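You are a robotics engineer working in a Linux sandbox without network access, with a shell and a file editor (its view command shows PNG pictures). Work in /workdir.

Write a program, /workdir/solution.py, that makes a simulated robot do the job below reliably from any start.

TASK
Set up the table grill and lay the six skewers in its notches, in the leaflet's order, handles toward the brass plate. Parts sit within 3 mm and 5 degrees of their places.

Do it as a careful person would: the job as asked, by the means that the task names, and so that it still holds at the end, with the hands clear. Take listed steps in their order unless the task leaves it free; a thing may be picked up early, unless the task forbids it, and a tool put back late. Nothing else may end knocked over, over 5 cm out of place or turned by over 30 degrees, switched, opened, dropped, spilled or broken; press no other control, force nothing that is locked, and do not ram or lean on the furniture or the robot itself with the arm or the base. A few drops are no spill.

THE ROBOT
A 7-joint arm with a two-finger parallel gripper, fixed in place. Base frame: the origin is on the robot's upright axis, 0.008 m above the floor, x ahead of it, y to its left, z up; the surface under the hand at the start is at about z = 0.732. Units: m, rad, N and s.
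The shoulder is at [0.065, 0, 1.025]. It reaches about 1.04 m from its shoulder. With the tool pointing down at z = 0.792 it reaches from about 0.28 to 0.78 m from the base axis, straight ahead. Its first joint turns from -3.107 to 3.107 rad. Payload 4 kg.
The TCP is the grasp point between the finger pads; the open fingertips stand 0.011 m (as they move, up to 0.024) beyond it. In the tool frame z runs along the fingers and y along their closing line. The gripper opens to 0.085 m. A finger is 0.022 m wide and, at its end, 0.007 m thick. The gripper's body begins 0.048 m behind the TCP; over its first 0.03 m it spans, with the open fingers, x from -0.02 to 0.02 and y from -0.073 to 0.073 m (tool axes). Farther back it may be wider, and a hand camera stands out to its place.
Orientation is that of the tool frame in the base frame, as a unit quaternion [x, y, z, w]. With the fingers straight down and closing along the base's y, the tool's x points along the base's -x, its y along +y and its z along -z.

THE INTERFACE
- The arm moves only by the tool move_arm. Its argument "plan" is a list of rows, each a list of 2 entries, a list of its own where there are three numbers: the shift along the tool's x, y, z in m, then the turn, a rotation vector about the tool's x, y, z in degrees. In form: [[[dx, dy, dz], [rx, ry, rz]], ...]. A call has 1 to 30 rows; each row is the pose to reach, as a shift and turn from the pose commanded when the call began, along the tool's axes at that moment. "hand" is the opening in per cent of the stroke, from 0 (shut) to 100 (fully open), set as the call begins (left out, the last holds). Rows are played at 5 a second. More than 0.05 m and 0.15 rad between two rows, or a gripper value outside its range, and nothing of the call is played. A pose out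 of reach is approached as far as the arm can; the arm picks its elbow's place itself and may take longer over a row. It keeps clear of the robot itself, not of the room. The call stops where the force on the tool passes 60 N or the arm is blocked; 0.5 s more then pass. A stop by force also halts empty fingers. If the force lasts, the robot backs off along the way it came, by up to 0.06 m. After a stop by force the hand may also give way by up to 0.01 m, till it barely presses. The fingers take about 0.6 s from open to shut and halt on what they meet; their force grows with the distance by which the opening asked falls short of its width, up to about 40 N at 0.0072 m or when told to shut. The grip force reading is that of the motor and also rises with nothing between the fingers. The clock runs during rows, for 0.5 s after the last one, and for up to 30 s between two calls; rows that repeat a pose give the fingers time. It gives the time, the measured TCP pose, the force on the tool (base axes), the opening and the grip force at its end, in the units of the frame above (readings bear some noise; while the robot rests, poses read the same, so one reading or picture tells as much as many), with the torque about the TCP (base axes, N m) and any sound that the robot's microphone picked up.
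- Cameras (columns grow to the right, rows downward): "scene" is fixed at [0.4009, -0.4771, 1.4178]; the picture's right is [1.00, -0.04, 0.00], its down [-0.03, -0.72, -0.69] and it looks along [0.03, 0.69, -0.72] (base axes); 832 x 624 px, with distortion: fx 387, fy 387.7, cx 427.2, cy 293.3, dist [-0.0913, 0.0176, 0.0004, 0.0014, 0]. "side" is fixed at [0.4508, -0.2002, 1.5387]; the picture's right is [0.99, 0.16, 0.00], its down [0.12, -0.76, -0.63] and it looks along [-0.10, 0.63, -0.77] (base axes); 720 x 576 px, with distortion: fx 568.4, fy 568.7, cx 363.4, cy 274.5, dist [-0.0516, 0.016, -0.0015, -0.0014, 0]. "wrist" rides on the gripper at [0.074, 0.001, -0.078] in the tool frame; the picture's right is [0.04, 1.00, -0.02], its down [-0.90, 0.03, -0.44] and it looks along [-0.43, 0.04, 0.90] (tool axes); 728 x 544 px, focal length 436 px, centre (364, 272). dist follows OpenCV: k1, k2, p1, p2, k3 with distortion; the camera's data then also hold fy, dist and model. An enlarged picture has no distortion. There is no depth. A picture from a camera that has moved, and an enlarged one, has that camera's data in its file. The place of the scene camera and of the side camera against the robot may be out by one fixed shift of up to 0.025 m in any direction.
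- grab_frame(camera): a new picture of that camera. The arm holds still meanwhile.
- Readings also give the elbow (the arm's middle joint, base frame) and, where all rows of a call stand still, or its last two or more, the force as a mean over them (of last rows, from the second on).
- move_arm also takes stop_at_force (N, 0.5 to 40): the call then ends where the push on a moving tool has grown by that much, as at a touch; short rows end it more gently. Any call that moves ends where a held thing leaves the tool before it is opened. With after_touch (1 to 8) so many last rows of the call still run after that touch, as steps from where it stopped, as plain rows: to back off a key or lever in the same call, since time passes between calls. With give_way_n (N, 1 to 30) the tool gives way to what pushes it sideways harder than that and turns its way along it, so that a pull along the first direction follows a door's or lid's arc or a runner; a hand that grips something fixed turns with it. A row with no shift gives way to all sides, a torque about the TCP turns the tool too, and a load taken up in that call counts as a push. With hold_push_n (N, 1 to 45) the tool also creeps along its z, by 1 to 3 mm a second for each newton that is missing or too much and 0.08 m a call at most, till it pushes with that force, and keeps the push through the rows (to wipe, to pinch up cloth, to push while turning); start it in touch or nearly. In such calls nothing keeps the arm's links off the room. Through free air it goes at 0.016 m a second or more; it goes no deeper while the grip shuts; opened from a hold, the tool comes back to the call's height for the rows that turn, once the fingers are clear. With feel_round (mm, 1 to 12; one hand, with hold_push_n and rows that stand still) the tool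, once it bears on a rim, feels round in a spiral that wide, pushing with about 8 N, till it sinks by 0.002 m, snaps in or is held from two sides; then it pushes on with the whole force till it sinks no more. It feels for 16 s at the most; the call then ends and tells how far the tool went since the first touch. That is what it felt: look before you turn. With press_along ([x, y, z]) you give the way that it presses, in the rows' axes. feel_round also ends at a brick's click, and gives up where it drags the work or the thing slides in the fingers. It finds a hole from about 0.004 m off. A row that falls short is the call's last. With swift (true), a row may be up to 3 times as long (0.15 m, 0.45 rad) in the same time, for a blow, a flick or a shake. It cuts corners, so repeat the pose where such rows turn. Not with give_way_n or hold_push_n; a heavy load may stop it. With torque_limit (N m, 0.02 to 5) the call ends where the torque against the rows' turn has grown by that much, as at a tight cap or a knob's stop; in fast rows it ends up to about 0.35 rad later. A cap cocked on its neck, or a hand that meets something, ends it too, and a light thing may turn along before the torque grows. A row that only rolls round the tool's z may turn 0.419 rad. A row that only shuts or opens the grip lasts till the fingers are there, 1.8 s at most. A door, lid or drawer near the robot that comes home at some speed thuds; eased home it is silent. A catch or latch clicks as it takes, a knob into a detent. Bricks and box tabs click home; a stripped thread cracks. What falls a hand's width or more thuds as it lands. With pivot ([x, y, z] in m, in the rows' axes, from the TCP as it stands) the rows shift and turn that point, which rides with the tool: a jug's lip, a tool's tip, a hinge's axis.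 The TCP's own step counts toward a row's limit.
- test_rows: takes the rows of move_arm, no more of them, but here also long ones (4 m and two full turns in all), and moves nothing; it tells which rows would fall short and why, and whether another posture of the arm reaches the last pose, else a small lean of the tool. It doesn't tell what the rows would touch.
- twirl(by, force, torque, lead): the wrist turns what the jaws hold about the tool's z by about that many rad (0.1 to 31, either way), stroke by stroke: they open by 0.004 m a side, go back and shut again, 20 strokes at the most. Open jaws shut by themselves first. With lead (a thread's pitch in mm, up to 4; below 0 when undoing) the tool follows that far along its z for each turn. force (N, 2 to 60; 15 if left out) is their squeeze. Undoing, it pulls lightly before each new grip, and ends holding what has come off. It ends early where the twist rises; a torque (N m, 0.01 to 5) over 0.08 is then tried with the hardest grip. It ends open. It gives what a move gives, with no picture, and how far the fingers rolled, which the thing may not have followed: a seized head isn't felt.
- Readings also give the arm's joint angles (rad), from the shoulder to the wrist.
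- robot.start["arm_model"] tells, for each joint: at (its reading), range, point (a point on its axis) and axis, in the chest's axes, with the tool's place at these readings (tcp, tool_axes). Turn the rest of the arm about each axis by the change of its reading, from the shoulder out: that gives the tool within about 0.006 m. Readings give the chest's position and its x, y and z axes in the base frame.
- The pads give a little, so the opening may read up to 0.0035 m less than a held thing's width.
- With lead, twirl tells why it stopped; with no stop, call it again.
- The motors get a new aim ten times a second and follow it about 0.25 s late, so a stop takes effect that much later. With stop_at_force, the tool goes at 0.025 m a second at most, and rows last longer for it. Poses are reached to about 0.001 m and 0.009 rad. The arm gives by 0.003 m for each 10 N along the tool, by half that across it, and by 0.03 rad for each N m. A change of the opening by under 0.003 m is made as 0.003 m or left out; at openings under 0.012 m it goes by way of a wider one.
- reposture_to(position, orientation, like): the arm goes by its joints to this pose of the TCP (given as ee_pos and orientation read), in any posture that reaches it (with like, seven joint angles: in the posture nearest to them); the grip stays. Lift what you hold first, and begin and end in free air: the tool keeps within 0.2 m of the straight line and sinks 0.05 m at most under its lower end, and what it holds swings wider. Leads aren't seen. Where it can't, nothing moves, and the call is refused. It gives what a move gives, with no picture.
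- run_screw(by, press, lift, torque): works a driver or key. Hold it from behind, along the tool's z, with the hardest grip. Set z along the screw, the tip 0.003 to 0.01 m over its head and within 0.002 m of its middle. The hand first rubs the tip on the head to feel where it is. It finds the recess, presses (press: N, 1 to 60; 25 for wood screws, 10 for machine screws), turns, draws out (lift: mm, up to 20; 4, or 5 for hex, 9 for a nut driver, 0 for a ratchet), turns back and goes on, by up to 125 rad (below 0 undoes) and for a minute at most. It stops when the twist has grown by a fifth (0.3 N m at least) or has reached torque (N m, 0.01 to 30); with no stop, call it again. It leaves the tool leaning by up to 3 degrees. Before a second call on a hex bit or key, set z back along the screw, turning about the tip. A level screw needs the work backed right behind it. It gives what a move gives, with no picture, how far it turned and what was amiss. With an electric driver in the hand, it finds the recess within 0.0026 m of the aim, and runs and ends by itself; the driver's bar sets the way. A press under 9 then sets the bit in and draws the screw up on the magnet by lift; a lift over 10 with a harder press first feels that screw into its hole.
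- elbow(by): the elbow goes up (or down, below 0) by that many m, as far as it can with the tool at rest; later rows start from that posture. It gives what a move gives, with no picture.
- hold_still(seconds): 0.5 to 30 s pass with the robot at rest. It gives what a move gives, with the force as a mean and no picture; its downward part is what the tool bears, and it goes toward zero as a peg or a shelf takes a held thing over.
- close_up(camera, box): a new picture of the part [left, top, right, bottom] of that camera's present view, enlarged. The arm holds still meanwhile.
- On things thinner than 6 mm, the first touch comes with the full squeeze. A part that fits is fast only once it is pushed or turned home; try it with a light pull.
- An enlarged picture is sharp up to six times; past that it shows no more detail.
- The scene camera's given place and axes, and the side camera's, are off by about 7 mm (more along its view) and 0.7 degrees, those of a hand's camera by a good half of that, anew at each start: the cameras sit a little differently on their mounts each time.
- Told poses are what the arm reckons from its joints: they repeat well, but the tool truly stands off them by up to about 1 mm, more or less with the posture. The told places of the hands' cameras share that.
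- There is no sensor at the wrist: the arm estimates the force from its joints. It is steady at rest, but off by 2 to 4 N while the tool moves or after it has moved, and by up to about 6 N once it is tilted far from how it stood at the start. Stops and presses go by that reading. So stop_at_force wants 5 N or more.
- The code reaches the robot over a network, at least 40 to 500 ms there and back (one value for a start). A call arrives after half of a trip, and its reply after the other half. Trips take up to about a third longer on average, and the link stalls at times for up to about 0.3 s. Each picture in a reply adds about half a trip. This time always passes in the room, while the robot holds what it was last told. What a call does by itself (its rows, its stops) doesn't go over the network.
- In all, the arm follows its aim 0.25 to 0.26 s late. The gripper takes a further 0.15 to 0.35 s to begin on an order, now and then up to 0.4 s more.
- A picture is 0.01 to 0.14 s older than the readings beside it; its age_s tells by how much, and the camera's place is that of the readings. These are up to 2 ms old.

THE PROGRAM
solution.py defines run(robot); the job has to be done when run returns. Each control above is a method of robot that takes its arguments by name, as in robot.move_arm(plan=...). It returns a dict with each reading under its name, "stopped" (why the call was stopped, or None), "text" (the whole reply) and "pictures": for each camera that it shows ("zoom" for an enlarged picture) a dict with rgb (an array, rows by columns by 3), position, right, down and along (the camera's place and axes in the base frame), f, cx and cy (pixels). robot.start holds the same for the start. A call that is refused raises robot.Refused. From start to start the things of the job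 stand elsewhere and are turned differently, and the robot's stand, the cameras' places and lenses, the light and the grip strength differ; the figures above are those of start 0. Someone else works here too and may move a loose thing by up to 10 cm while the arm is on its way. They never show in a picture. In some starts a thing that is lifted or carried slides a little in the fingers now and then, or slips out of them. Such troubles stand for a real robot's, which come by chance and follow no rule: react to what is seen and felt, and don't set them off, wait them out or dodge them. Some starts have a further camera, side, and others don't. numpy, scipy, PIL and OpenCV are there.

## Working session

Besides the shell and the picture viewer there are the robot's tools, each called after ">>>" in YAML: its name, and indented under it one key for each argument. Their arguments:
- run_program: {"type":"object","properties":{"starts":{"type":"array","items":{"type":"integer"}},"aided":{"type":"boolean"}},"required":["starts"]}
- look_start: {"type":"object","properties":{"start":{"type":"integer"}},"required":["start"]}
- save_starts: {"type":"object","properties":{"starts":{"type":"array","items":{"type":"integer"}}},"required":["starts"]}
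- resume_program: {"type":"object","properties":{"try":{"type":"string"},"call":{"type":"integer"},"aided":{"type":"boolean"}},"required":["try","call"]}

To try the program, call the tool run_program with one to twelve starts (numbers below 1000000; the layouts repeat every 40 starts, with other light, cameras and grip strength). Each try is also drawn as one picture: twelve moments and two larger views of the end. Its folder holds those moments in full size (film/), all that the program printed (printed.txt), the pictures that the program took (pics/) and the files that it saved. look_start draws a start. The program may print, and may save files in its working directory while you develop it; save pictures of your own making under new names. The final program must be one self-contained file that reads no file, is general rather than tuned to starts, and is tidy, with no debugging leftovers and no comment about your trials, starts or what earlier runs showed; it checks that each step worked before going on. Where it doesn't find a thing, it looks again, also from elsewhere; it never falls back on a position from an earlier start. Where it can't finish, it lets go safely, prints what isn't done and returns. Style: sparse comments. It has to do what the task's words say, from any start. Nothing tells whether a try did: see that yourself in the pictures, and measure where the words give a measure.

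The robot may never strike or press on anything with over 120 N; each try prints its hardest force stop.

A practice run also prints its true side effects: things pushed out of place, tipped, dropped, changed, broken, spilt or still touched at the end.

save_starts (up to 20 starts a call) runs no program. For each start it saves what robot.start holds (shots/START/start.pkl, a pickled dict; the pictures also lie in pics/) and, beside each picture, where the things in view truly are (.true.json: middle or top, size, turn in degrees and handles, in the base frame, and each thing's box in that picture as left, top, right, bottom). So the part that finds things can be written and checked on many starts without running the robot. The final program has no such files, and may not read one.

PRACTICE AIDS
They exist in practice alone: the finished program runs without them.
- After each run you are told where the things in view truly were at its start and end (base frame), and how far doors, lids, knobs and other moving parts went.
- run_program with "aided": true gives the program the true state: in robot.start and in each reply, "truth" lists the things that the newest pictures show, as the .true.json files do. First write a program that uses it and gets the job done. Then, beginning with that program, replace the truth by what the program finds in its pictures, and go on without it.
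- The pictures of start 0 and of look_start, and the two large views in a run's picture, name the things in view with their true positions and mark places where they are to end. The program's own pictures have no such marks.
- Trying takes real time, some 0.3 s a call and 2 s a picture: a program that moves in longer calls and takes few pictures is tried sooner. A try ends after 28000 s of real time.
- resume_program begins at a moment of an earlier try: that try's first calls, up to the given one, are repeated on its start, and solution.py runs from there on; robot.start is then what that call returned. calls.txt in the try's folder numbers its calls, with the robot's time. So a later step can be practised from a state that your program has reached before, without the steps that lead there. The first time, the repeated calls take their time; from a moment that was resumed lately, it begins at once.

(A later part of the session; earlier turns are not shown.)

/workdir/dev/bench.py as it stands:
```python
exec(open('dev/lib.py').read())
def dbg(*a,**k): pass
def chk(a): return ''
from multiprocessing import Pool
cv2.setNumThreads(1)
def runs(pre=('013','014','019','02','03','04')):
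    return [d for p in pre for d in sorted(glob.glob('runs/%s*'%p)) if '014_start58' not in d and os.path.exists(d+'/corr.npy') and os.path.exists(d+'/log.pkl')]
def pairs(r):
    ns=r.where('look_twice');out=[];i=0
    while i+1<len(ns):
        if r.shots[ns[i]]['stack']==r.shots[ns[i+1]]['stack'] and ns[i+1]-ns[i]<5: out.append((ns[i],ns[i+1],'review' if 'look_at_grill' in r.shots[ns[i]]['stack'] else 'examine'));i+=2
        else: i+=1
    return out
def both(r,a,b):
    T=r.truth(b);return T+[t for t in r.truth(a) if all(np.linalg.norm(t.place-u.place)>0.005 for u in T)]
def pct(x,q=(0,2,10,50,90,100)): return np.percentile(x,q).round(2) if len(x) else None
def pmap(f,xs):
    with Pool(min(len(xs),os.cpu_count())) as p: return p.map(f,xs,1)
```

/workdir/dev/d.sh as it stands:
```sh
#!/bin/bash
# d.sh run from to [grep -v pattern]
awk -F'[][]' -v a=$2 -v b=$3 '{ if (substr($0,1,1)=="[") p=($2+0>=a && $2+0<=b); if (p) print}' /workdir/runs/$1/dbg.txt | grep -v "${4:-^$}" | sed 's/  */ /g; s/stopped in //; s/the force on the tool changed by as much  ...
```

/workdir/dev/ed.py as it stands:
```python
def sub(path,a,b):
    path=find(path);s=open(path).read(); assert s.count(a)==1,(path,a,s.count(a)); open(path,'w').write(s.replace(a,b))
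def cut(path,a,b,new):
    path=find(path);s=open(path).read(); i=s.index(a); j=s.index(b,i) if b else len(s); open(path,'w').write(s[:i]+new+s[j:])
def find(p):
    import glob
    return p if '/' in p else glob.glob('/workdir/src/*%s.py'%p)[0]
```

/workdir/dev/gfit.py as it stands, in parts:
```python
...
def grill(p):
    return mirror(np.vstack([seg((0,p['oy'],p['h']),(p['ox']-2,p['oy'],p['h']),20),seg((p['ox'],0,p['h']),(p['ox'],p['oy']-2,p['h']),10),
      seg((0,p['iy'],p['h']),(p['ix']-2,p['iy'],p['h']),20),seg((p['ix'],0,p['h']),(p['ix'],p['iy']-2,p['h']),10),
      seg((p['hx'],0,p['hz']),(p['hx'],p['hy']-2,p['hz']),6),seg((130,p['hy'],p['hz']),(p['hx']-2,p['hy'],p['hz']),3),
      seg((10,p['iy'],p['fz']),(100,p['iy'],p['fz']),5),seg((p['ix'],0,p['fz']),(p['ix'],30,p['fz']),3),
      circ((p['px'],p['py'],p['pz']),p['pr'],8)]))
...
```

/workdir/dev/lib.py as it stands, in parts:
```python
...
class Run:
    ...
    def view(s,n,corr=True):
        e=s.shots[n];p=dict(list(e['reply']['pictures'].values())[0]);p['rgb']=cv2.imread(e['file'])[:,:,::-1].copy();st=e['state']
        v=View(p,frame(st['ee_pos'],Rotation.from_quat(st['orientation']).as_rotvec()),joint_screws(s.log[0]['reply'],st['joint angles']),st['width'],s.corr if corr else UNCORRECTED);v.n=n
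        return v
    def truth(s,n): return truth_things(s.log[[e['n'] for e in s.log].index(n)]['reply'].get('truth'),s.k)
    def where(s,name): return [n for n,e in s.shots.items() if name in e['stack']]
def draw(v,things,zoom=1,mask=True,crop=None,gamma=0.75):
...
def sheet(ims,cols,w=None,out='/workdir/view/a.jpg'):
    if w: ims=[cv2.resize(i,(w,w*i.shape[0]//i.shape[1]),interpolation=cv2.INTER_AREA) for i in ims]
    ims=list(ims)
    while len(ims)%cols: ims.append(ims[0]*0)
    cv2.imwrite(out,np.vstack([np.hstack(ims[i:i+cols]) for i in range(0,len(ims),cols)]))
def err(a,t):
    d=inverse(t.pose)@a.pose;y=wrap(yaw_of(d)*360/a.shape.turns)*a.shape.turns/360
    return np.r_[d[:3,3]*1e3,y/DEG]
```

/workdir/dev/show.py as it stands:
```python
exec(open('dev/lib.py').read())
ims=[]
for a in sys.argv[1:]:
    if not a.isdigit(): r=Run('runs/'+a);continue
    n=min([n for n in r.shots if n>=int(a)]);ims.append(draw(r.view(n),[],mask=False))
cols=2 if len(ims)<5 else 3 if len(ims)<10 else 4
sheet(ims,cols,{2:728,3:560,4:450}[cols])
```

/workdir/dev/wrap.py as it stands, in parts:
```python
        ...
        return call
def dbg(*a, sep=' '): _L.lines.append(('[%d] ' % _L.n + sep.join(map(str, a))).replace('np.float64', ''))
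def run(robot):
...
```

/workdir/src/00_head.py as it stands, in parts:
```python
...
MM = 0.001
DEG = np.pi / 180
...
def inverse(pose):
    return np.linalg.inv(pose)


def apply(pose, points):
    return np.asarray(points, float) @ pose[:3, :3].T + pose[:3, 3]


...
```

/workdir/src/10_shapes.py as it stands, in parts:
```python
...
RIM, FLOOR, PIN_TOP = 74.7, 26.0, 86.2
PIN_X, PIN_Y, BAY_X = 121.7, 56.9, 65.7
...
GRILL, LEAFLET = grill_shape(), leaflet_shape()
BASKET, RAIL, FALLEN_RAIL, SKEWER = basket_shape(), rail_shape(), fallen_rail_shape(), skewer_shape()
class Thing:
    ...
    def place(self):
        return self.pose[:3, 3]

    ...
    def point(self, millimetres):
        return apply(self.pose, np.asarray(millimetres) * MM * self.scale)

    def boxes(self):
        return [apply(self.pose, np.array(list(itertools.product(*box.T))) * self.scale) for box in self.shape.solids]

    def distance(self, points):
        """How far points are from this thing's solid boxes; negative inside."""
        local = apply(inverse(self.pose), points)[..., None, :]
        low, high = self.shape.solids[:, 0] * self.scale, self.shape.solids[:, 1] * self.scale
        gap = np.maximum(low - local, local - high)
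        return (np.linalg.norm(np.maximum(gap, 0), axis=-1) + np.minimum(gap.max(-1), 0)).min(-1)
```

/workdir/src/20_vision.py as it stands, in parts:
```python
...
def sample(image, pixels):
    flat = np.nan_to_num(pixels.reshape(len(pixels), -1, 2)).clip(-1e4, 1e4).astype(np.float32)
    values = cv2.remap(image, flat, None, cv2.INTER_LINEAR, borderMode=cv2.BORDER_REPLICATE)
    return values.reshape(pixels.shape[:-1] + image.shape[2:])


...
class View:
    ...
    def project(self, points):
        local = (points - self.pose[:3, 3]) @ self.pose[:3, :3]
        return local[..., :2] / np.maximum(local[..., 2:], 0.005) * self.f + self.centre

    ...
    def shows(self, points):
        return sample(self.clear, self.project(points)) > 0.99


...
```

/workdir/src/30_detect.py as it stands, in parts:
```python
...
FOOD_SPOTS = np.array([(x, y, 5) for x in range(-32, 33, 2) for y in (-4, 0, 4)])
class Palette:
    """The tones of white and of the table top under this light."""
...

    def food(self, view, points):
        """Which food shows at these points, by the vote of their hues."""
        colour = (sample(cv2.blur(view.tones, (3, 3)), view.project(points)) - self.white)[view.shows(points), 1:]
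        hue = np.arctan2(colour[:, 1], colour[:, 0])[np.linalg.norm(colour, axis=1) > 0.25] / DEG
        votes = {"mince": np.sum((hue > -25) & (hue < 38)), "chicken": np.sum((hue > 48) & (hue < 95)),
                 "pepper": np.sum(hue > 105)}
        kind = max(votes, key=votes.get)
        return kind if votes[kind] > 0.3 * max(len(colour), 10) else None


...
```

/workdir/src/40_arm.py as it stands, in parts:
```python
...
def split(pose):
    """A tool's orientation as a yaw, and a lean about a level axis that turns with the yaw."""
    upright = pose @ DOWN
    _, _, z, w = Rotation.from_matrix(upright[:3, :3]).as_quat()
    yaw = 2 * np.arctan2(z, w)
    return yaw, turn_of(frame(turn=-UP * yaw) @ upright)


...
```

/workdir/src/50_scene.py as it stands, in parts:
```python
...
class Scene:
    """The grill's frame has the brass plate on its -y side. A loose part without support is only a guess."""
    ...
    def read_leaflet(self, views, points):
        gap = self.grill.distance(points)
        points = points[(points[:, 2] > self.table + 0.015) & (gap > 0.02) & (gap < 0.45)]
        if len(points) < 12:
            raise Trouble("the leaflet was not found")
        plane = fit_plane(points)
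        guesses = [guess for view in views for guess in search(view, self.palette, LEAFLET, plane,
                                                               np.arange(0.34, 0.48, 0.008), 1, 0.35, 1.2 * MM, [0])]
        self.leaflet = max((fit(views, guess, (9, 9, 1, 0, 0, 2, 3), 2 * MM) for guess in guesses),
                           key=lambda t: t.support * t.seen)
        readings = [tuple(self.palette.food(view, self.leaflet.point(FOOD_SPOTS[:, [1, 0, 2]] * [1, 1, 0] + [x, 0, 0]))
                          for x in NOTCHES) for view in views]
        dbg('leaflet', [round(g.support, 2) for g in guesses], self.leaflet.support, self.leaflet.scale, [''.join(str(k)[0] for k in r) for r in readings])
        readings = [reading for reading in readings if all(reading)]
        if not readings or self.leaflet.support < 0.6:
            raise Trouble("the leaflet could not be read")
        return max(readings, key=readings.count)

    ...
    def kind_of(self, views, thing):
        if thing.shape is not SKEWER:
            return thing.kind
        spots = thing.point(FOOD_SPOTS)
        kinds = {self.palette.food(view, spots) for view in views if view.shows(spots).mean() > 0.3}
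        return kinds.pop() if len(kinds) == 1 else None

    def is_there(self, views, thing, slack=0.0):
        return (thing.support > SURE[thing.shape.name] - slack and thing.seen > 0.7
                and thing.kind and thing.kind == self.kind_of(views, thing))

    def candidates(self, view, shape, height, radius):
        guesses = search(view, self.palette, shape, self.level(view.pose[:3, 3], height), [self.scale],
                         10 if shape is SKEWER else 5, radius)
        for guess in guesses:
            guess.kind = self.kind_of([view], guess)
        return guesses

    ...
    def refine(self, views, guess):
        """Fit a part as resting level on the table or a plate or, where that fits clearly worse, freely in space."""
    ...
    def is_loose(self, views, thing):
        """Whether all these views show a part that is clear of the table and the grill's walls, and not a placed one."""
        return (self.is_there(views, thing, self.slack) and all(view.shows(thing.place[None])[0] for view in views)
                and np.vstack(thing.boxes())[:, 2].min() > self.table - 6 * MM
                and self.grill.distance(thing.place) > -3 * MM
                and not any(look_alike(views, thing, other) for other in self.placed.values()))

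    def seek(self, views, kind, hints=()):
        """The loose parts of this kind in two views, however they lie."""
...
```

```bash
cd /workdir && dev/d.sh 025_start95 0 500 'pinch\|width\|gap\|still' | grep -v "review skewer [1-5].*" | head -120;  dev/d.sh 025_start95 400 500
```

```text
[4] grill [((0.68), (0.9), (1.0)), ((0.4), (0.45), (1.0)), ((0.35), (0.41), (1.0))]
[34] calib 425 [-1.6 -1. -8.6 -4. -1.4 -7.8 -1. -0.2 -1.5 0.1 -1.5 1.7] [(0.86), (0.86), (0.86), (0.27)] grill s0.85 v1.00 err[-0.1 -1.9 -1.3 -0.1]
[34] brass 0.8333333333333334 1.0 [0.15 0.56 0.69 0.76]
[34] loose
 basket s0.93 v1.00 err[-1.3 -0. -1.3 0.4]
 basket s0.93 v1.00 err[-1.5 0.1 -1.3 0.4]
 rail s0.85 v1.00 err[-0.1 1.4 -1.3 -0.1]
 rail s0.81 v1.00 err[-0.1 -0.9 -1.3 0. ]
 mince s0.81 v0.99 err[-1. 1.1 -1.3 0.6]
 chicken s0.80 v1.00 err[ 1.9 0.3 -1.3 -0.4]
 chicken s0.79 v1.00 err[ 1.9 0.9 -1.3 -0.2]
 mince s0.78 v1.00 err[ 0.6 1.2 -1.3 -0.1]
 pepper s0.76 v1.00 err[ 1.4 0.1 -1.3 0. ]
 pepper s0.75 v1.00 err[ 0.8 -0.8 -1.3 0.4]
[34] leaflet [(0.68), (0.74), (0.62), (0.19)] 0.9394041367441396 0.406681116228235 ['mcpmcp', 'mcpmcp', 'mcpmcp', 'NNNNNN']
[40] examine basket s0.89 v1.00 err[-0.7 0.4 -1.3 0.4]
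[40] == basket 1 basket s0.89 v1.00 err[-0.7 0.4 -1.3 0.4]
[40] grasp cost 0.1 yaw 0 [0. 0.] [ 0. 0. 53.] 35
[52] in hand [0.6 0.5 2.3] [0. 0.3 0. ] basket s0.89 v0.67 err[-0. 1. 1. -0.] 31.1
[52] check grill grill s0.83 v0.38 err[-0.6 -1.9 -1.3 -0.3]
[56] in hand [-0.8 -0.6 -1.2] [-0. 0.2 -0.1] basket s0.85 v0.65 err[-0.5 0.5 0.3 -0.1] 30.7
[60] down [[0.3, 0.5, 1.3], [0.0, 0.5, 0.7]] slant 0
[69] grill grill s0.89 v1.00 err[-0.1 -1.7 -1.3 -0.1]
[69] review basket 1 [ 0.1 -0.3 0.3] [-0.5 0.3 0.1] basket s0.90 v1.00 err[-1.4 0.5 -1.4 0. ]
[75] examine basket s0.94 v1.00 err[-0.8 -0.2 -0.1 0.4]
[75] == basket 2 basket s0.94 v1.00 err[-0.8 -0.2 -0.1 0.4]
[75] grasp cost 0.1 yaw 0 [0. 0.] [ 0. 0. 53.] 35
[87] in hand [ 0.6 -0.3 -0.1] [-0. 0.2 -0. ] basket s0.94 v0.65 err[-0.2 0.3 0. -0.1] 30.8
[87] check grill grill s0.86 v0.66 err[-1. -1.8 -1.3 0. ]
[91] in hand [-0.2 -0.1 0. ] [-0. 1.4 0.1] basket s0.89 v0.66 err[-1.7 0.2 -0.2 -0. ] 31.3
[94] down [[0.2, 0.6, 2.1], [0.3, 0.6, 1.5]] slant 2
[103] grill grill s0.88 v1.00 err[-0. -1.8 -1.3 -0.1]
[103] review basket 1 [ 0.2 -0.2 0.1] [-0.5 0. 0. ] basket s0.90 v1.00 err[-1.5 0.5 -1.6 -0.1]
[103] review basket 2 [ 0.4 -0. -0.4] [-0.6 0.3 0.1] basket s0.93 v1.00 err[-0.8 0.1 -2.1 0. ]
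[109] examine rail s0.89 v1.00 err[ 0.3 1. -1.3 -0.2]
[109] == rail 1 rail s0.89 v1.00 err[ 0.3 1. -1.3 -0.2]
[109] grasp cost 0.3 yaw 0 [0. 0.] [ 0. 0. 28.] 33
[121] in hand [0.1 0.3 0.9] [-0. 0. 0.] rail s0.95 v0.38 err[ 0.3 1.3 -1. 0.3] 31.2
[121] check grill grill s0.79 v0.50 err[-0.6 -1.8 -1.3 -0. ]
[125] in hand [-0.1 -0.4 0.2] [ 0. -0. 0.] rail s0.96 v0.39 err[ 0.4 0.3 -0.7 -0.1] 31.3
[127] down [[-0.2, -0.1, 0.8], [-0.2, 0.4, 1.3]] slant 0
[129] in hand [ 0.3 0.2 -0.4] [-0. 0.1 0. ] rail s0.93 v0.39 err[ 0.6 0.3 -1. -0.1] 30.5
[138] grill grill s0.87 v1.00 err[-0.6 -1.8 -1.3 -0.1]
[138] review rail 1 [-0.3 -0. 0. ] [ 0. -0. -0.] rail s0.91 v1.00 err[ 0.4 0.3 -1.5 -0.1]
[144] examine rail s0.88 v1.00 err[-1.1 -0.7 -1.3 -0.2]
[144] == rail 2 rail s0.88 v1.00 err[-1.1 -0.7 -1.3 -0.2]
[144] grasp cost 0.3 yaw 180 [0. 0.] [ 0. 0. 28.] 33
[156] in hand [0.5 0. 0.2] [ 0. -0.2 0.1] rail s0.95 v0.39 err[-0.4 0.8 -0. -0.1] 30.5
[156] check grill grill s0.87 v0.50 err[-0.5 -2. -1.3 -0.1]
[160] in hand [-0.5 0. 0.1] [ 0. 0. -0.1] rail s0.96 v0.40 err[ 0.5 0.4 0.3 -0.1] 30.5
[163] down [[0.3, 0.7, 1.3], [0.3, 0.6, 0.4]] slant 0
[165] in hand [ 0.2 -0.1 -0.1] [ 0. -0.2 -0. ] rail s0.96 v0.40 err[-0.1 0.8 -0.8 -0.1] 31.0
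[174] grill grill s0.83 v1.00 err[-0.2 -1.9 -1.3 -0. ]
[174] review rail 1 [-0.5 -0.1 0.1] [ 0. -0.1 -0.1] rail s0.92 v1.00 err[ 0.2 0.4 -1.4 -0.1]
[174] review rail 2 [0.5 0.1 0.3] [-0. -0.2 -0. ] rail s0.87 v1.00 err[ 0.2 0.5 -1.2 -0.1]
[180] examine mince s0.66 v1.00 err[-1.7 0.6 -1.3 0.3]
[180] seek
 mince s0.66 v1.00 err[-1.7 0.6 -1.3 0.3]
[180] == skewer 1 (mince) mince s0.66 v1.00 err[-1.7 0.6 -1.3 0.3]
[180] grasp cost 0.1 yaw 0 [0. 0.] [-13. 0. 17.] 28
[196] in hand [ 0.1 -0.3 -0.4] [ 0. -0.3 0.1] mince s0.79 v0.74 err[-1.9 0. -1. -0. ] 0.5
[196] check grill grill s0.82 v0.49 err[-0.7 -2.4 -1.3 -0.2]
[200] in hand [-0.1 0.1 0.1] [-0. -0.4 -0.1] mince s0.78 v0.75 err[-1.4 -0. -1.7 -0.1] 1.0
[202] down [[-0.5, -0.6, -0.6], [-0.5, -0.6, -0.9]] slant 1
[211] grill grill s0.88 v1.00 err[-0.6 -1.8 -1.3 -0.1]
[217] examine chicken s0.72 v1.00 err[ 1.7 1.1 -1.3 0.1]
[217] == skewer 2 (chicken) chicken s0.72 v1.00 err[ 1.7 1.1 -1.3 0.1]
[217] grasp cost 3.7 yaw 0 [0. 0.] [-13. 0. 17.] 28
[235] SLID 0.74 0.85
[235] in hand [-0.1 0. 3.9] [-0. -3.3 0. ] chicken s0.85 v0.75 err[ 0.4 0.3 3.7 -0. ] 2.8
[235] check grill grill s0.91 v0.61 err[-0.8 -2.1 -1.3 -0.1]
[239] in hand [-0. -0.1 -0. ] [-0. -0.1 0.1] chicken s0.82 v0.75 err[ 0.3 -0. 2.2 0.1] tilt3 3.1
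[242] down [[0.0, -0.1, 1.1], [-0.2, -0.1, 1.2]] slant 3
[251] grill grill s0.87 v1.00 err[-0.7 -1.9 -1.3 -0.1]
[257] examine pepper s0.75 v1.00 err[ 0. -0.2 -1.3 0.9]
[257] == skewer 3 (pepper) pepper s0.75 v1.00 err[ 0. -0.2 -1.3 0.9]
[257] grasp cost 3.7 yaw 0 [0. 0.] [-13. 0. 17.] 28
[274] in hand [ 0.2 -0.2 -0.2] [-0. -0.1 0.2] pepper s0.80 v0.76 err[ 0.2 0.6 -1.9 0.1] tilt1 1.5
[274] check grill grill s0.86 v0.86 err[-0.9 -2.1 -1.3 -0.1]
[278] in hand [ 0.1 -0.1 0.2] [ 0. 0.2 -0. ] pepper s0.77 v0.75 err[-0.1 0.3 -0.7 0.1] tilt1 1.0
[283] down [[-0.1, -0.4, 0.3], [-0.4, -0.4, 0.5]] slant 0
[292] grill grill s0.85 v1.00 err[-0.5 -2. -1.3 -0.1]
[298] examine mince s0.70 v1.00 err[-0.1 1.2 -1.3 -0. ]
[298] == skewer 4 (mince) mince s0.70 v1.00 err[-0.1 1.2 -1.3 -0. ]
[298] grasp cost 3.5 yaw 0 [0. 0.] [-13. 0. 17.] 28
[314] in hand [ 0. -0.1 -0.4] [ 0. -0.3 0. ] mince s0.82 v0.76 err[-0.7 1.3 -1.4 0.1] 0.9
[314] check grill grill s0.83 v0.89 err[-1.3 -2.3 -1.3 -0.1]
[318] in hand [-0. 0.2 -0.1] [ 0. 0.2 -0. ] mince s0.82 v0.74 err[-0.2 0.2 -1.7 0.1] 1.1
[323] down [[-0.4, 0.2, -0.5], [0.1, 0.2, -0.5]] slant 0
[332] grill grill s0.85 v1.00 err[-0.6 -1.9 -1.3 -0.1]
[338] examine chicken s0.75 v1.00 err[ 1.5 -0.5 -1.3 -0.5]
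[338] == skewer 5 (chicken) chicken s0.75 v1.00 err[ 1.5 -0.5 -1.3 -0.5]
[338] grasp cost 3.6 yaw 0 [0. 0.] [-13. 0. 17.] 28
[354] in hand [-0.1 -0.3 0.2] [-0. -0.3 0.2] chicken s0.78 v0.73 err[ 0.6 0.9 -0.7 0.3] tilt1 1.7
[354] check grill grill s0.82 v0.84 err[-1.3 -2.3 -1.3 -0.1]
[358] in hand [-0.3 0. 0.4] [ 0. -0.4 -0.1] chicken s0.82 v0.72 err[ 0.3 0.5 -0.4 -0.3] tilt1 2.1
[361] down [[-0.0, 0.3, 0.2], [-0.4, 0.3, 0.2]] slant 1
[370] grill grill s0.87 v1.00 err[-0.6 -2. -1.3 -0.1]
[376] examine pepper s0.69 v1.00 err[-0.2 -0.1 -1.3 -0.7]
[376] == skewer 6 (pepper) pepper s0.69 v1.00 err[-0.2 -0.1 -1.3 -0.7]
[376] grasp cost 3.4 yaw 0 [0. 0.] [-13. 0. 17.] 28
[392] in hand [ 0.3 -0.1 -0.5] [-0. -0. 0.] pepper s0.78 v0.75 err[-0.8 0.6 -1.9 0. ] 1.0
[392] check grill grill s0.80 v0.67 err[-1.4 -2.3 -1.3 -0.1]
[396] in hand [ 0.2 -0.2 -0.1] [0. 0.1 0. ] pepper s0.75 v0.75 err[-0.9 0.8 -2.4 0. ] 1.4
[400] down [[0.4, 0.0, -0.6], [0.2, 0.0, -0.8]] slant 0
[409] grill grill s0.87 v1.00 err[-0.7 -2.1 -1.3 -0.1]
[409] review skewer 6 (pepper) [ 0. -0.5 0. ] [ 0. 0. -0.6] pepper s0.66 v1.00 err[-0.5 -1. -0.9 -0.7] tilt9
[400] down [[0.4, 0.0, -0.6], [0.2, 0.0, -0.8]] slant 0
[400] gap -0.6
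[409] grill grill s0.87 v1.00 err[-0.7 -2.1 -1.3 -0.1]
[409] review skewer 1 (mince) [-0.3 0.9 0. ] [0. 0. 0.] mince s0.69 v1.00 err[-1.1 0.3 -0.9 -0. ] tilt9
[409] review skewer 2 (chicken) [-2.2 1. 0. ] [0. 0. 0.] chicken s0.64 v1.00 err[-1.5 0.7 -0.9 -0. ] tilt9
[409] review skewer 3 (pepper) [-1.7 -0.6 0. ] [-0. 0. -0.6] pepper s0.59 v1.00 err[-1.7 -1.3 -0.9 -0.7] tilt9
[409] review skewer 4 (mince) [-0.3 0.6 0. ] [-0. 0. -0.] mince s0.69 v1.00 err[-1.6 0.1 -0.9 -0.1] tilt9
[409] review skewer 5 (chicken) [-0.6 0.9 -0. ] [-0. 0. 0.] chicken s0.68 v1.00 err[-1.1 0.1 -0.9 -0. ] tilt9
[409] review skewer 6 (pepper) [ 0. -0.5 0. ] [ 0. 0. -0.6] pepper s0.66 v1.00 err[-0.5 -1. -0.9 -0.7] tilt9
```

```bash
cd /workdir && cat > dev/scn.py <<'E'
exec(open('dev/lib.py').read())
def scene_of(r,n):
    class A: pass
    sc=Scene(A());sc.table=r.z;sc.scale=r.k
    wide=[r.view(m) for m in r.where('overview')][-3:]
    sc.palette=Palette(wide,sc.table)
    sc.grill=[t for m in r.shots for t in r.truth(m) if t.shape is GRILL][0]
    return sc
TT=[]
def chk(a):
    s='%s s%.2f v%.2f'%(a.kind,a.support,a.seen);T=[t for t in TT if t.shape.name==a.shape.name]
    if not T: return s
    t=min(T,key=lambda t:np.linalg.norm(t.place-a.place));return s+' err%s tilt%d'%(err(a,t).round(1),t.tilt)
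def dbg(*a,sep=' '): print(*a,sep=sep)
E
cat > /tmp/t.py <<'E'
exec(open('dev/scn.py').read())
r=Run('runs/025_start91');sc=scene_of(r,94)
ns=[n for n in r.shots if 89<=n<=94];print(ns)
views=[r.view(n) for n in ns];TT[:]=r.truth(ns[1])
for h in (0,40,80):
    for g in sc.candidates(views[0],BASKET,h,0.35):
        t=sc.refine(views,g);print(h,chk(g),'->',chk(t),sc.is_loose(views,t),[v.shows(t.place[None])[0] for v in views])
sheet([draw(v,TT) for v in views],2)
E
python /tmp/t.py
```

```text
[91, 94]
0 basket s0.62 v0.00 err[-2.7 -1.4  0.   1. ] tilt0 -> basket s0.88 v1.00 err[-0.7 -1.   0.   0.6] tilt0 False [np.False_, np.True_]
0 basket s0.40 v0.00 err[  54.5 -198.     0.    -8. ] tilt0 -> basket s0.26 v0.82 err[  52.3 -197.2   -0.    -9.2] tilt0 False [np.True_, np.False_]
0 basket s0.39 v0.00 err[ 12.5  11.9   0.  -89. ] tilt0 -> basket s0.56 v1.00 err[ 11.4  11.6  -0.  -89.4] tilt0 False [np.False_, np.True_]
0 basket s0.32 v0.00 err[-1.5 23.6  0.   1. ] tilt0 -> basket s0.46 v1.00 err[-0.9 21.6  0.   0.6] tilt0 False [np.True_, np.True_]
0 basket s0.32 v0.00 err[  64.3 -212.5    0.    79. ] tilt0 -> basket s0.24 v0.81 err[  62.  -214.7   -0.    80.9] tilt0 False [np.True_, np.False_]
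40 basket s0.40 v0.00 err[-168.6  -95.2   38.    -8. ] tilt0 -> basket s0.45 v0.70 err[-171.7  -94.5   33.6   -7. ] tilt0 False [np.True_, np.True_]
40 basket s0.37 v0.00 err[  51.7 -184.8   38.    82. ] tilt0 -> basket s0.31 v0.60 err[  49.4 -192.2   40.4   80.3] tilt0 False [np.True_, np.False_]
40 basket s0.36 v0.00 err[ -6.7 -31.2  38.    1. ] tilt0 -> basket s0.34 v1.00 err[ -5.9 -30.1  37.5   0.4] tilt0 False [np.False_, np.True_]
40 basket s0.35 v0.00 err[ -6.8 -13.2  38.   -2. ] tilt0 -> basket s0.44 v1.00 err[ -6.4 -11.   41.7   0.4] tilt0 False [np.False_, np.True_]
40 basket s0.34 v0.00 err[  41.9 -170.3   38.    -8. ] tilt0 -> basket s0.23 v0.90 err[  38.4 -171.6   37.8   -9.4] tilt0 False [np.True_, np.False_]
80 basket s0.30 v0.00 err[  35. -187.   76.   79.] tilt0 -> basket s0.38 v0.42 err[  34.7 -185.7   77.3   80.4] tilt0 False [np.True_, np.False_]
80 basket s0.30 v0.00 err[-12.1 -59.   76.   -2. ] tilt0 -> basket s0.27 v1.00 err[-10.9 -56.6  74.2   0.1] tilt0 False [np.False_, np.True_]
80 basket s0.30 v0.00 err[  22.6 -195.4   76.    -8. ] tilt0 -> basket s0.31 v0.51 err[  20.7 -195.    77.6   -9.1] tilt0 False [np.True_, np.False_]
80 basket s0.29 v0.00 err[ -0.4 -45.1  76.   88. ] tilt0 -> basket s0.30 v1.00 err[  1.4 -43.6  72.7 -89.7] tilt0 False [np.False_, np.True_]
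80 basket s0.28 v0.00 err[  27.3 -162.1   76.   -11. ] tilt0 -> basket s0.24 v0.68 err[  26.3 -164.1   72.5   -9.1] tilt0 False [np.True_, np.False_]
```

View /workdir/view/a.jpg

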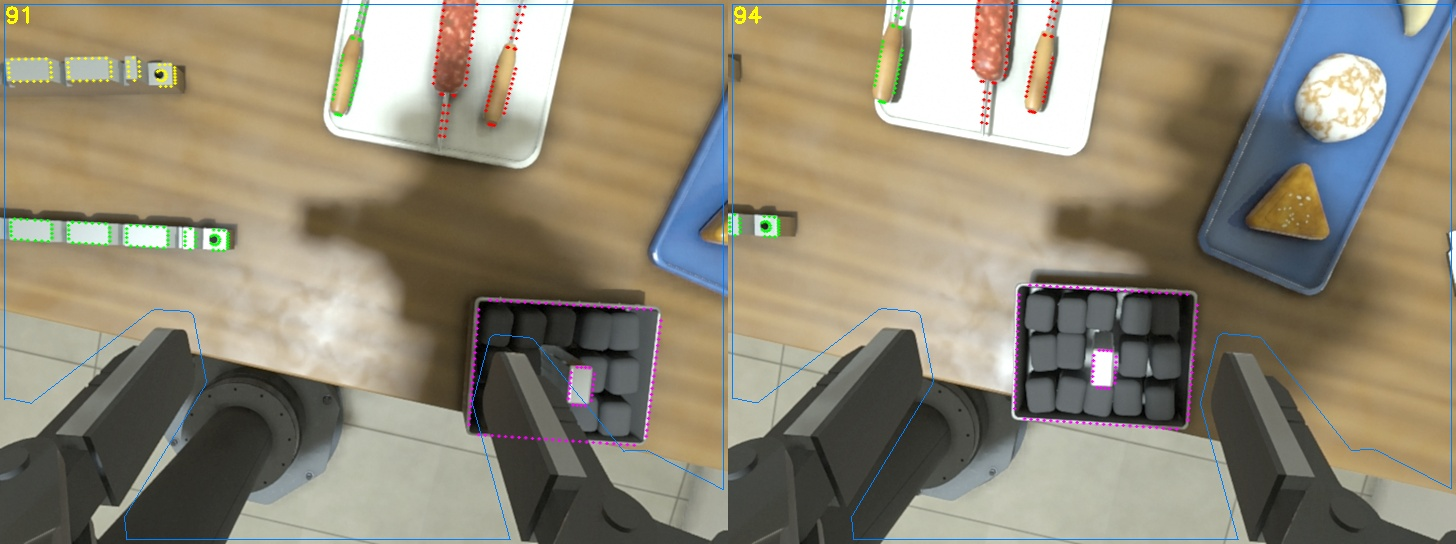

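```bash
cd /workdir && dev/d.sh 025_start117 315 600 'review\|grill\|gap' | head -120; python dev/show.py 025_start117 333 343 408 413 446 451 496 501 540
```

```text
[317] still there mince s0.60 v1.00 err[ 0.3 -0.4 0.2 -0.1]
[320] still there mince s0.57 v0.61 err[-0.9 -0.4 0.2 0. ]
[325] pinch 0.9 0.0217 2.433333333333333
[325] width 0.0217 2.2 [ 0.5 -0.2 -0.2]
[326] STOP row 3: the held thing left the tool; the commanded pose is ['carry', 'bring', 'move', 'play']
[337] TROUBLE it slipped out of the fingers
[350] examine mince s0.37 v1.00 err[ 0.2 -39.3 -78.8 0.8] tilt9 WRONG KIND
[350] seek
 mince s0.60 v1.00 err[-14.4 8.2 -37.5 -0.4] tilt9
[356] examine mince s0.35 v1.00 err[-15.3 -1.6 0.2 4.6]
[356] seek
 mince s0.73 v1.00 err[ 0.9 -0.4 0.2 0.3]
[362] examine mince s0.48 v1.00 err[ -8. 9.1 -40.8 -0.4] tilt9
[362] seek
 mince s0.59 v1.00 err[-30.1 -16.3 -5.9 92.3] tilt9
[368] examine mince s0.56 v1.00 err[-30.3 17.9 -4.4 92. ] tilt9 WRONG KIND
[368] seek
 mince s0.64 v1.00 err[ -9.9 10.8 -34.6 8.2] tilt9
[374] examine mince s0.54 v1.00 err[ -8.5 11.4 -32.2 8.6] tilt9
[374] seek
 mince s0.61 v1.00 err[-32.3 -16. -5.9 89.8] tilt9
[380] examine mince s0.61 v1.00 err[-31.2 -12.7 -12.4 89.8] tilt9
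[380] seek
[386] seek
 mince s0.60 v1.00 err[22. -7.1 23.5 61.3] tilt9
[392] examine mince s0.52 v1.00 err[22.6 -6.4 19.3 60.8] tilt9
[392] seek
 mince s0.58 v1.00 err[-11.3 9.4 -48.8 5.9] tilt9
 mince s0.56 v1.00 err[-30.4 -15.4 -5.2 92.9] tilt9
[398] examine mince s0.57 v1.00 err[-29.5 11.4 -3.9 91.3] tilt9 WRONG KIND
[398] seek
[404] examine mince s0.54 v1.00 err[-11.9 8.9 -49.5 5.2] tilt9
[404] seek
 mince s0.59 v1.00 err[-29. -16.6 -6.2 93. ] tilt9
[410] examine mince s0.59 v1.00 err[-29.1 -16.3 -3.3 92. ] tilt9
[410] seek
 mince s0.59 v1.00 err[-29.1 -16.3 -3.3 92. ] tilt9
[410] == skewer 4 (mince) mince s0.59 v1.00 err[-29.1 -16.3 -3.3 92. ] tilt9
[410] grasp cost 77.0 yaw 3 [ 24. -13.] [-13. 6. 25.] 26
[410] grasp cost 3.7 yaw 180 [6. 0.] [-95. 0. 19.] 19
[414] still there mince s0.60 v0.64 err[-29.2 -17.5 -3.3 91.9] tilt9
[415] STOP row 8: force ['take', 'approach', 'move', 'play']
[417] TROUBLE the fingers met something
[430] examine mince s0.57 v1.00 err[-30.4 16.3 1.3 91.9] tilt9 WRONG KIND
[430] seek
 mince s0.61 v1.00 err[-12.7 12.9 -42.1 8.9] tilt9
[436] examine mince s0.50 v1.00 err[ -6.5 14.6 -41.5 9.5] tilt9
[436] seek
 mince s0.65 v1.00 err[ 32.4 -17.8 -17. 88.3] tilt9
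 mince s0.59 v1.00 err[-30.8 -15.4 -5.7 89. ] tilt9
[442] examine mince s0.54 v1.00 err[ 32.8 -17.6 -14.5 87.7] tilt9
[442] seek
 mince s0.62 v1.00 err[-29.1 -15.4 -2.9 87.6] tilt9
[448] examine mince s0.61 v1.00 err[-29.4 -15.7 -3. 89.5] tilt9
[448] seek
 mince s0.61 v1.00 err[-29.4 -15.7 -3. 89.5] tilt9
 mince s0.59 v1.00 err[-17.3 11.1 -50.4 7.9] tilt9
[448] == skewer 4 (mince) mince s0.61 v1.00 err[-29.4 -15.7 -3. 89.5] tilt9
[448] grasp cost 76.1 yaw -2 [-30. -6.] [ 6. 3. 24.] 26
[448] grasp cost 13.0 yaw 180 [-6. 7.] [-91. -2. 20.] 19
[452] still there mince s0.53 v1.00 err[-29.1 -15.5 -3. 89. ] tilt9
[453] STOP row 11: force ['take', 'approach', 'move', 'play']
[455] TROUBLE the fingers met something
[468] examine mince s0.61 v1.00 err[-30.5 18.2 -3.5 89.8] tilt9 WRONG KIND
[468] seek
 mince s0.62 v1.00 err[ -8.8 3.5 -34.8 3.2] tilt46
[474] examine mince s0.53 v1.00 err[ -7.3 4.8 -33.8 4.7] tilt46
[474] seek
 mince s0.57 v1.00 err[ 29.2 -14.9 -4. 97.4] tilt46
[480] examine mince s0.50 v1.00 err[29.4 18.4 -3.9 97.3] tilt9 WRONG KIND
[480] seek
[486] examine mince s0.52 v1.00 err[-15.3 10.3 -54.7 7.2] tilt46
[486] seek
 mince s0.57 v1.00 err[ 28.4 -19.4 -0.7 96.4] tilt46
[492] examine mince s0.52 v1.00 err[27.9 18.4 1.5 97.1] tilt9 WRONG KIND
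[492] seek
 mince s0.59 v1.00 err[-30.3 -17.1 -3.4 86.7] tilt46
[498] examine mince s0.57 v1.00 err[-31.1 12.6 -3.3 86.1] tilt9 WRONG KIND
[498] seek
 mince s0.58 v1.00 err[-29.9 -17.2 -2.8 90.1] tilt46
[498] == skewer 4 (mince) mince s0.58 v1.00 err[-29.9 -17.2 -2.8 90.1] tilt46
[498] grasp cost 70.5 yaw -1 [ 6. 14.] [-4. -5. 20.] 26
[502] still there mince s0.53 v0.71 err[-29.8 -17. -2.8 90.3] tilt46
[503] STOP row 10: force ['take', 'approach', 'move', 'play']
[505] TROUBLE the fingers met something
[518] examine mince s0.59 v1.00 err[-29.1 17.9 -2.8 89.5] tilt27 WRONG KIND
[518] seek
[524] examine mince s0.69 v1.00 err[ 0.8 -0.5 0.2 0.3]
[524] == skewer 4 (mince) mince s0.69 v1.00 err[ 0.8 -0.5 0.2 0.3]
[524] grasp cost 6.9 yaw 0 [ 0. -7.] [-20. 2. 18.] 26
[528] still there mince s0.71 v0.92 err[ 0.5 -0.8 0.2 0.3]
[531] still there mince s0.66 v0.47 err[ 1.1 -0.6 0.2 0.4]
[536] pinch 0.9 0.0205 0.9666666666666668
[536] width 0.0205 1.1 [-1. -1.2 -0.7]
[540] in hand [ 0.2 0.1 -0.8] [ 0. -0.2 -0. ] mince s0.67 v0.40 err[ 0.6 0. -0. 0. ] tilt1 0.8
[544] in hand [ 0.2 -0.1 -0.3] [ 0. 0. -0.1] mince s0.68 v0.40 err[ 0.7 -0. -0.2 -0.1] tilt1 0.9
[549] down [[0.5, -0.4, 0.2], [0.7, -0.4, -0.1]] slant 0
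[564] examine chicken s0.26 v1.00 err[ 16.6 -17.5 0.2 -3. ]
[564] seek
 chicken s0.69 v1.00 err[-0.3 1.4 -3.4 0.4]
[570] examine chicken s0.70 v1.00 err[ 0.3 0.9 -3. 0.2]
[570] == skewer 5 (chicken) chicken s0.70 v1.00 err[ 0.3 0.9 -3. 0.2]
[570] grasp cost 3.2 yaw 0 [0. 0.] [-14. 0. 17.] 26
[575] still there chicken s0.66 v0.86 err[ 0.2 1.2 -3. 0.2]
[578] still there chicken s0.66 v0.40 err[-1.3 1.1 -2.9 0.7]
[583] pinch 0.9 0.0208 1.0333333333333334
[583] width 0.0208 0.4 [0.6 0.9 0.3]
[588] SLID 0.5 0.64
[588] in hand [ 0. -0. -2.9] [ 0. -12.3 -0.3] chicken s0.64 v0.49 err[-0.7 -0.7 -2.4 0. ] tilt1 1.4
[592] in hand [ 0. -0.1 0.3] [ 0. -0.2 -0.1] chicken s0.67 v0.49 err[-1.9 -0.6 -7.9 -0.9] tilt11 1.0
[595] down [[0.5, -0.2, -1.2], [0.5, -0.2, -1.5]] slant 12
```

View /workdir/view/a.jpg

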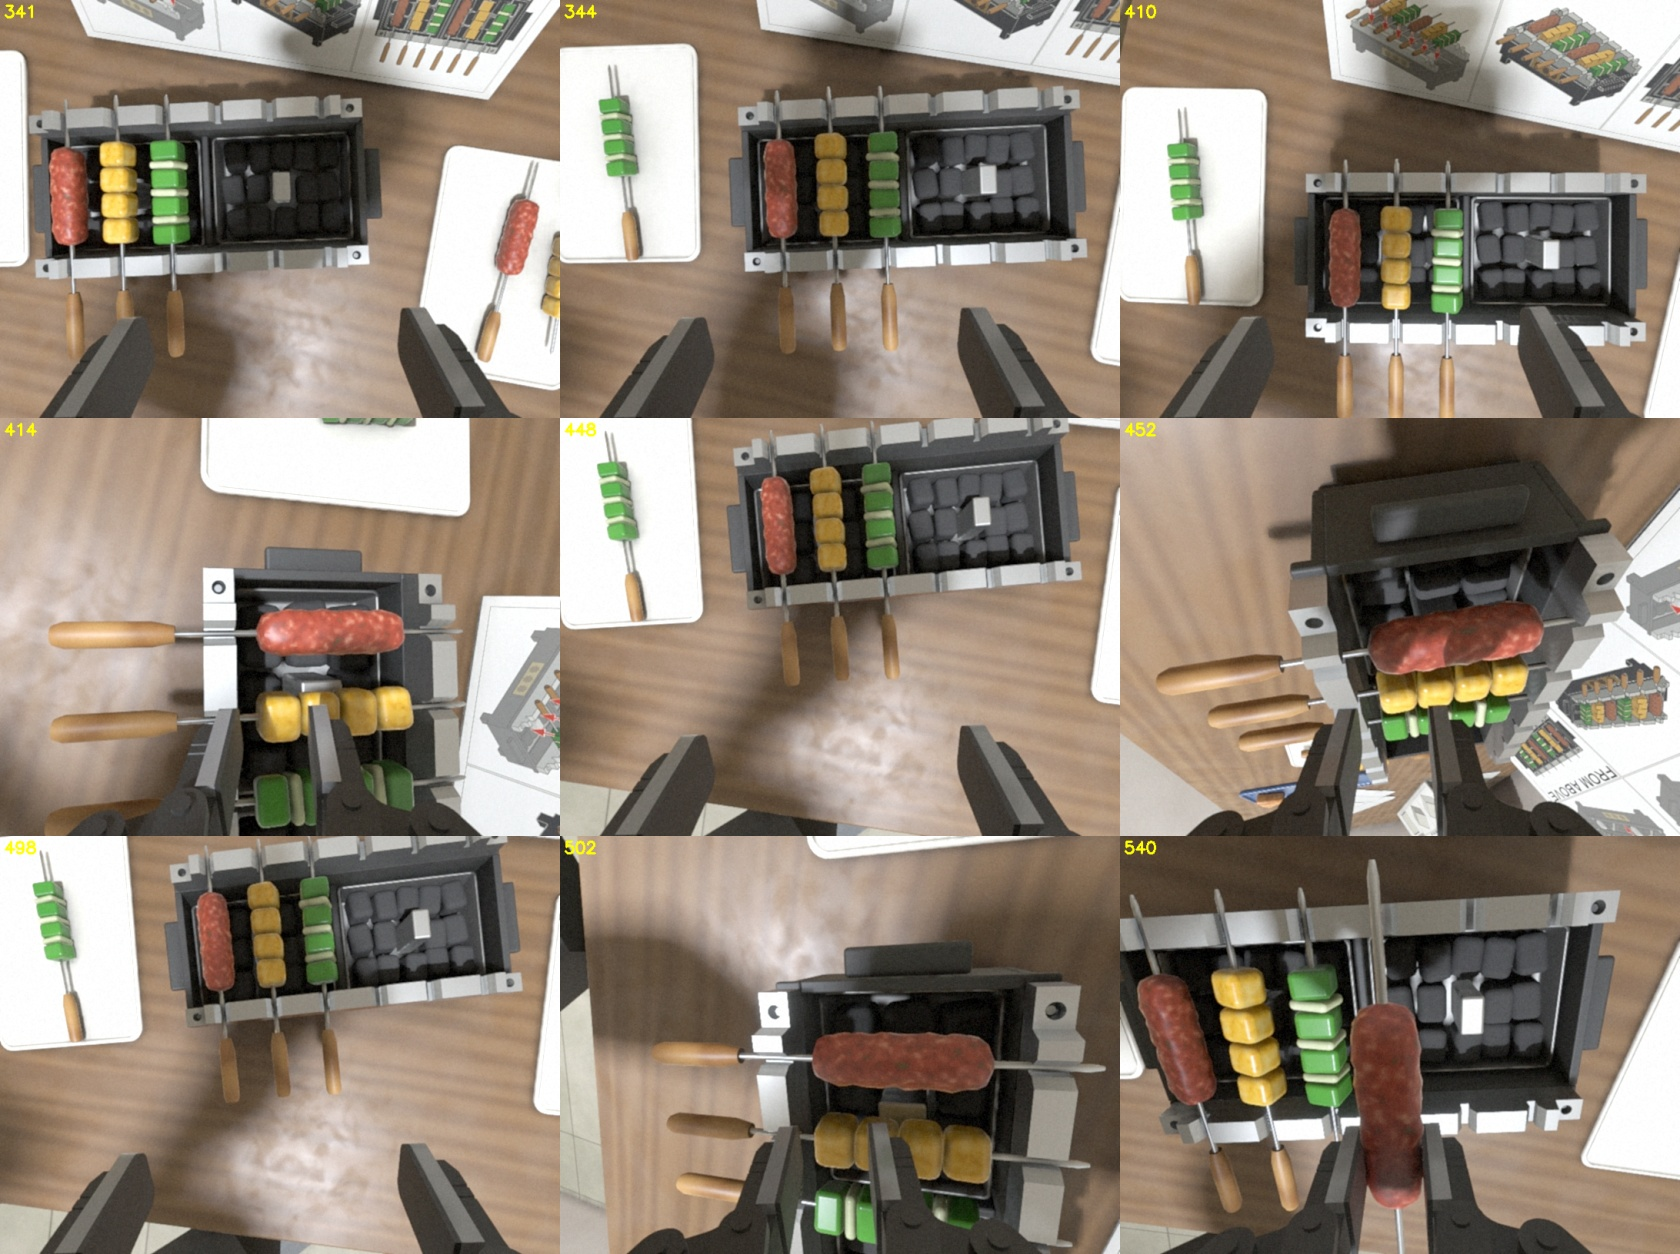

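```bash
cd /workdir && cat > dev/t_share.py <<'E'
exec(open('dev/bench.py').read())
HS=np.array([(x,y,3) for x in range(-120,-82,2) for y in (-2,0,2)])
def shares(pal,view,t):
    P=t.point(FOOD_SPOTS);sh=view.shows(P)
    if sh.mean()<=0.3: return None
    c=(sample(cv2.blur(view.tones,(3,3)),view.project(P))-pal.white)[sh,1:]
    hue=np.arctan2(c[:,1],c[:,0])[np.linalg.norm(c,axis=1)>0.25]/DEG
    v={"mince": np.sum((hue > -25) & (hue < 38)), "chicken": np.sum((hue > 48) & (hue < 95)),"pepper": np.sum(hue > 105)}
    H=t.point(HS);hs=view.shows(H)
    h=(sample(cv2.blur(view.tones,(3,3)),view.project(H))-pal.white)[hs,1:]
    return v[t.kind]/max(len(c),10),np.mean(h.sum(1)>0.25) if hs.mean()>0.3 else np.nan,sh.mean()
def one(d):
    r=Run(d);out=[]
    try: pal=Palette([r.view(m) for m in r.where('overview')][-3:],r.z)
    except Exception as e: return []
    for a,b,w in pairs(r)[::2]:
        for n in (a,b):
            v=r.view(n)
            for t in r.truth(n):
                if t.shape is SKEWER:
                    s=shares(pal,v,t)
                    if s: out.append((d,n,w,t.kind,*s))
    return out
O=sum(pmap(one,runs(('020','021','024','025'))),[])
pickle.dump(O,open('/tmp/share.pkl','wb'))
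for k in('mince','chicken','pepper'):
    A=np.array([o[4:] for o in O if o[3]==k]);print(k,len(A),pct(A[:,0],(0,0.2,1,5,50)),'full',pct(A[A[:,2]>.95,0],(0,0.2,1,5,50)),'handle',pct(A[~np.isnan(A[:,1]),1],(0,0.2,1,5,50)))
    print([(o[0][5:],o[1],round(o[4],2),round(o[6],2)) for o in sorted([o for o in O if o[3]==k],key=lambda o:o[4])[:8]])
E
time python dev/t_share.py 2>&1 | sed 's/np.float64//g'
```

```text
mince 779 [0.12 0.27 0.39 0.97 1.  ] full [0.28 0.3  0.4  0.98 1.  ] handle [0.   0.01 0.27 0.82 1.  ]
[('024_start77', 374, (0.12), (0.69)), ('020_start61', 240, (0.26), (0.75)), ('024_start77', 526, (0.28), (1.0)), ('024_start77', 562, (0.28), (1.0)), ('024_start77', 377, (0.33), (1.0)), ('024_start77', 450, (0.36), (1.0)), ('024_start77', 493, (0.36), (1.0)), ('024_start77', 505, (0.36), (1.0))]
chicken 830 [0.28 0.29 0.7  0.89 1.  ] full [0.28 0.29 0.71 0.88 1.  ] handle [0.   0.   0.33 0.67 1.  ]
[('020_start61', 254, (0.28), (1.0)), ('020_start61', 242, (0.29), (1.0)), ('020_start61', 279, (0.29), (1.0)), ('020_start59', 210, (0.35), (0.43)), ('020_start61', 240, (0.38), (0.83)), ('024_start77', 526, (0.65), (0.43)), ('024_start79', 220, (0.67), (1.0)), ('021_start65', 248, (0.69), (1.0))]
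pepper 838 [0.24 0.4  0.71 0.75 0.82] full [0.32 0.47 0.72 0.75 0.82] handle [0.   0.   0.   0.59 1.  ]
[('024_start48', 317, (0.24), (0.79)), ('024_start48', 314, (0.32), (1.0)), ('021_start73', 260, (0.43), (1.0)), ('025_start117', 442, (0.51), (1.0)), ('021_start73', 297, (0.58), (1.0)), ('024_start79', 262, (0.66), (1.0)), ('024_start77', 393, (0.7), (1.0)), ('024_start78', 224, (0.7), (1.0))]
real	0m17.138s
user	0m28.213s
sys	0m1.165s
```

```bash
cd /workdir && cat > /tmp/e.py <<'E'
exec(open('dev/ed.py').read())
sub('detect','''    def food(self, view, points):
        """Which food shows at these points, by the vote of their hues."""''','''    def food(self, view, points, share):
        """The food whose hue shows at more than a share of these points."""''')
sub('detect','votes[kind] > 0.3 * max(len(colour), 10)','votes[kind] > share * max(len(colour), 10)')
sub('scene','''        readings = [tuple(self.palette.food(view, self.leaflet.point(FOOD_SPOTS[:, [1, 0, 2]] * [1, 1, 0] + [x, 0, 0]))
                          for x in NOTCHES) for view in views]''','''        foods = [self.leaflet.point(FOOD_SPOTS[:, [1, 0, 2]] * [1, 1, 0] + [x, 0, 0]) for x in NOTCHES]
        readings = [tuple(self.palette.food(view, spots, 0.3) for spots in foods) for view in views]''')
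sub('scene','self.palette.food(view, spots) for view','self.palette.food(view, spots, 0.58) for view')
sub('scene','''        """Whether all these views show a part that is clear of the table and the grill's walls, and not a placed one."""
        return (self.is_there(views, thing, self.slack) and all(view.shows(thing.place[None])[0] for view in views)
                and np.vstack(thing.boxes())[:, 2].min() > self.table - 6 * MM
                and self.grill.distance(thing.place) > -3 * MM
''','''        """Whether these views show a part that is clear of the table and the grill's walls, and not a placed one."""
        return (self.is_there(views, thing, self.slack) and self.grill.distance(thing.place) > -3 * MM
                and np.vstack(thing.boxes())[:, 2].min() > self.table - 6 * MM
''')
E
python /tmp/e.py; cat > dev/t_seek.py <<'E'
exec(open('dev/bench.py').read());exec(open('dev/scn.py').read().split('\n',1)[1])
def dbg(*a,**k): pass
def placed_of(sc,T):
    G=inverse(sc.grill.pose);out={}
    for i,t in enumerate(T):
        p=apply(G,t.place)/MM/sc.scale
        if t.shape is SKEWER and abs(p[1])<4 and np.abs(NOTCHES-p[0]).min()<3 and abs(p[2]-92.3)<4: out[i]=t
        if t.shape is RAIL and abs(p[0])<4 and abs(abs(p[1])-PIN_Y)<4 and abs(p[2]-RIM)<4: out[i]=t
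        if t.shape is BASKET and abs(abs(p[0])-BAY_X)<4 and abs(p[1])<4: out[i]=t
    return out
def one(job):
    d,a,b,kind=job;r=Run(d);sc=scene_of(r,b);T=both(r,a,b);TT[:]=T;sc.placed=placed_of(sc,T);sc.slack=float(os.environ.get('SLACK',0))
    views=[r.view(a),r.view(b)];t0=time.time();F=sc.seek(views,kind)
    L=[t for i,t in enumerate(T) if t.kind==kind and i not in sc.placed]
    false=[f for f in F if not any(np.linalg.norm(f.place-t.place)<(0.008 if t.tilt<20 else 0.06) for t in L)]
    vis=lambda t:np.mean([v.shows(apply(t.pose,t.shape.points*t.scale)).mean() for v in views[:1]])
    miss=[t for t in L if vis(t)>0.75 and not any(np.linalg.norm(f.place-t.place)<0.06 for f in F)]
    if false or miss: print(d[5:],b,kind,'FALSE',[chk(f) for f in false],'MISS',[(round(vis(t),2),t.tilt) for t in miss],flush=True)
    return len(F)-len(false),len(false),len(miss),time.time()-t0
jobs=[]
for arg in sys.argv[1:]:
    d,lo,hi,kind,step=arg.split(':');r=Run('runs/'+d)
    jobs+=[('runs/'+d,a,b,k) for a,b,w in [p for p in pairs(r) if int(lo)<=p[1]<=int(hi)][::int(step)] for k in kind.split(',')]
R=np.array(pmap(one,jobs));print(len(R),'true/false/miss/time',R.sum(0))
E
time python dev/t_seek.py 025_start117:340:525:mince:1 025_start91:90:140:basket:1 2>&1 | sed 's/np.float64//g'
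```

```text
025_start117 350 mince FALSE ['mince s0.61 v1.00 err[-14.5   8.2 -37.5  -0.4] tilt9'] MISS []
025_start117 344 mince FALSE ['mince s0.79 v0.89 err[ -0.8  10.3  16.8 -18.5] tilt0', 'mince s0.62 v0.86 err[ 1.3 35.3 53.   7.8] tilt0', 'mince s0.61 v0.86 err[14.4 49.7 75.3  0.8] tilt0'] MISS []
025_start117 392 mince FALSE ['mince s0.65 v1.00 err[-12.6   4.1 -50.4   3. ] tilt9'] MISS []
025_start117 410 mince FALSE ['mince s0.62 v1.00 err[-10.5  10.3 -36.1   7.9] tilt9'] MISS []
025_start117 448 mince FALSE ['mince s0.64 v1.00 err[ -9.4   9.9 -34.2   7.4] tilt9'] MISS []
025_start117 468 mince FALSE ['mince s0.60 v1.00 err[ -9.7  10.6 -35.1   7.7] tilt46'] MISS []
35 true/false/miss/time [  3.           8.           0.         234.27753305]
real	2m3.864s
user	3m50.122s
sys	0m8.568s
```

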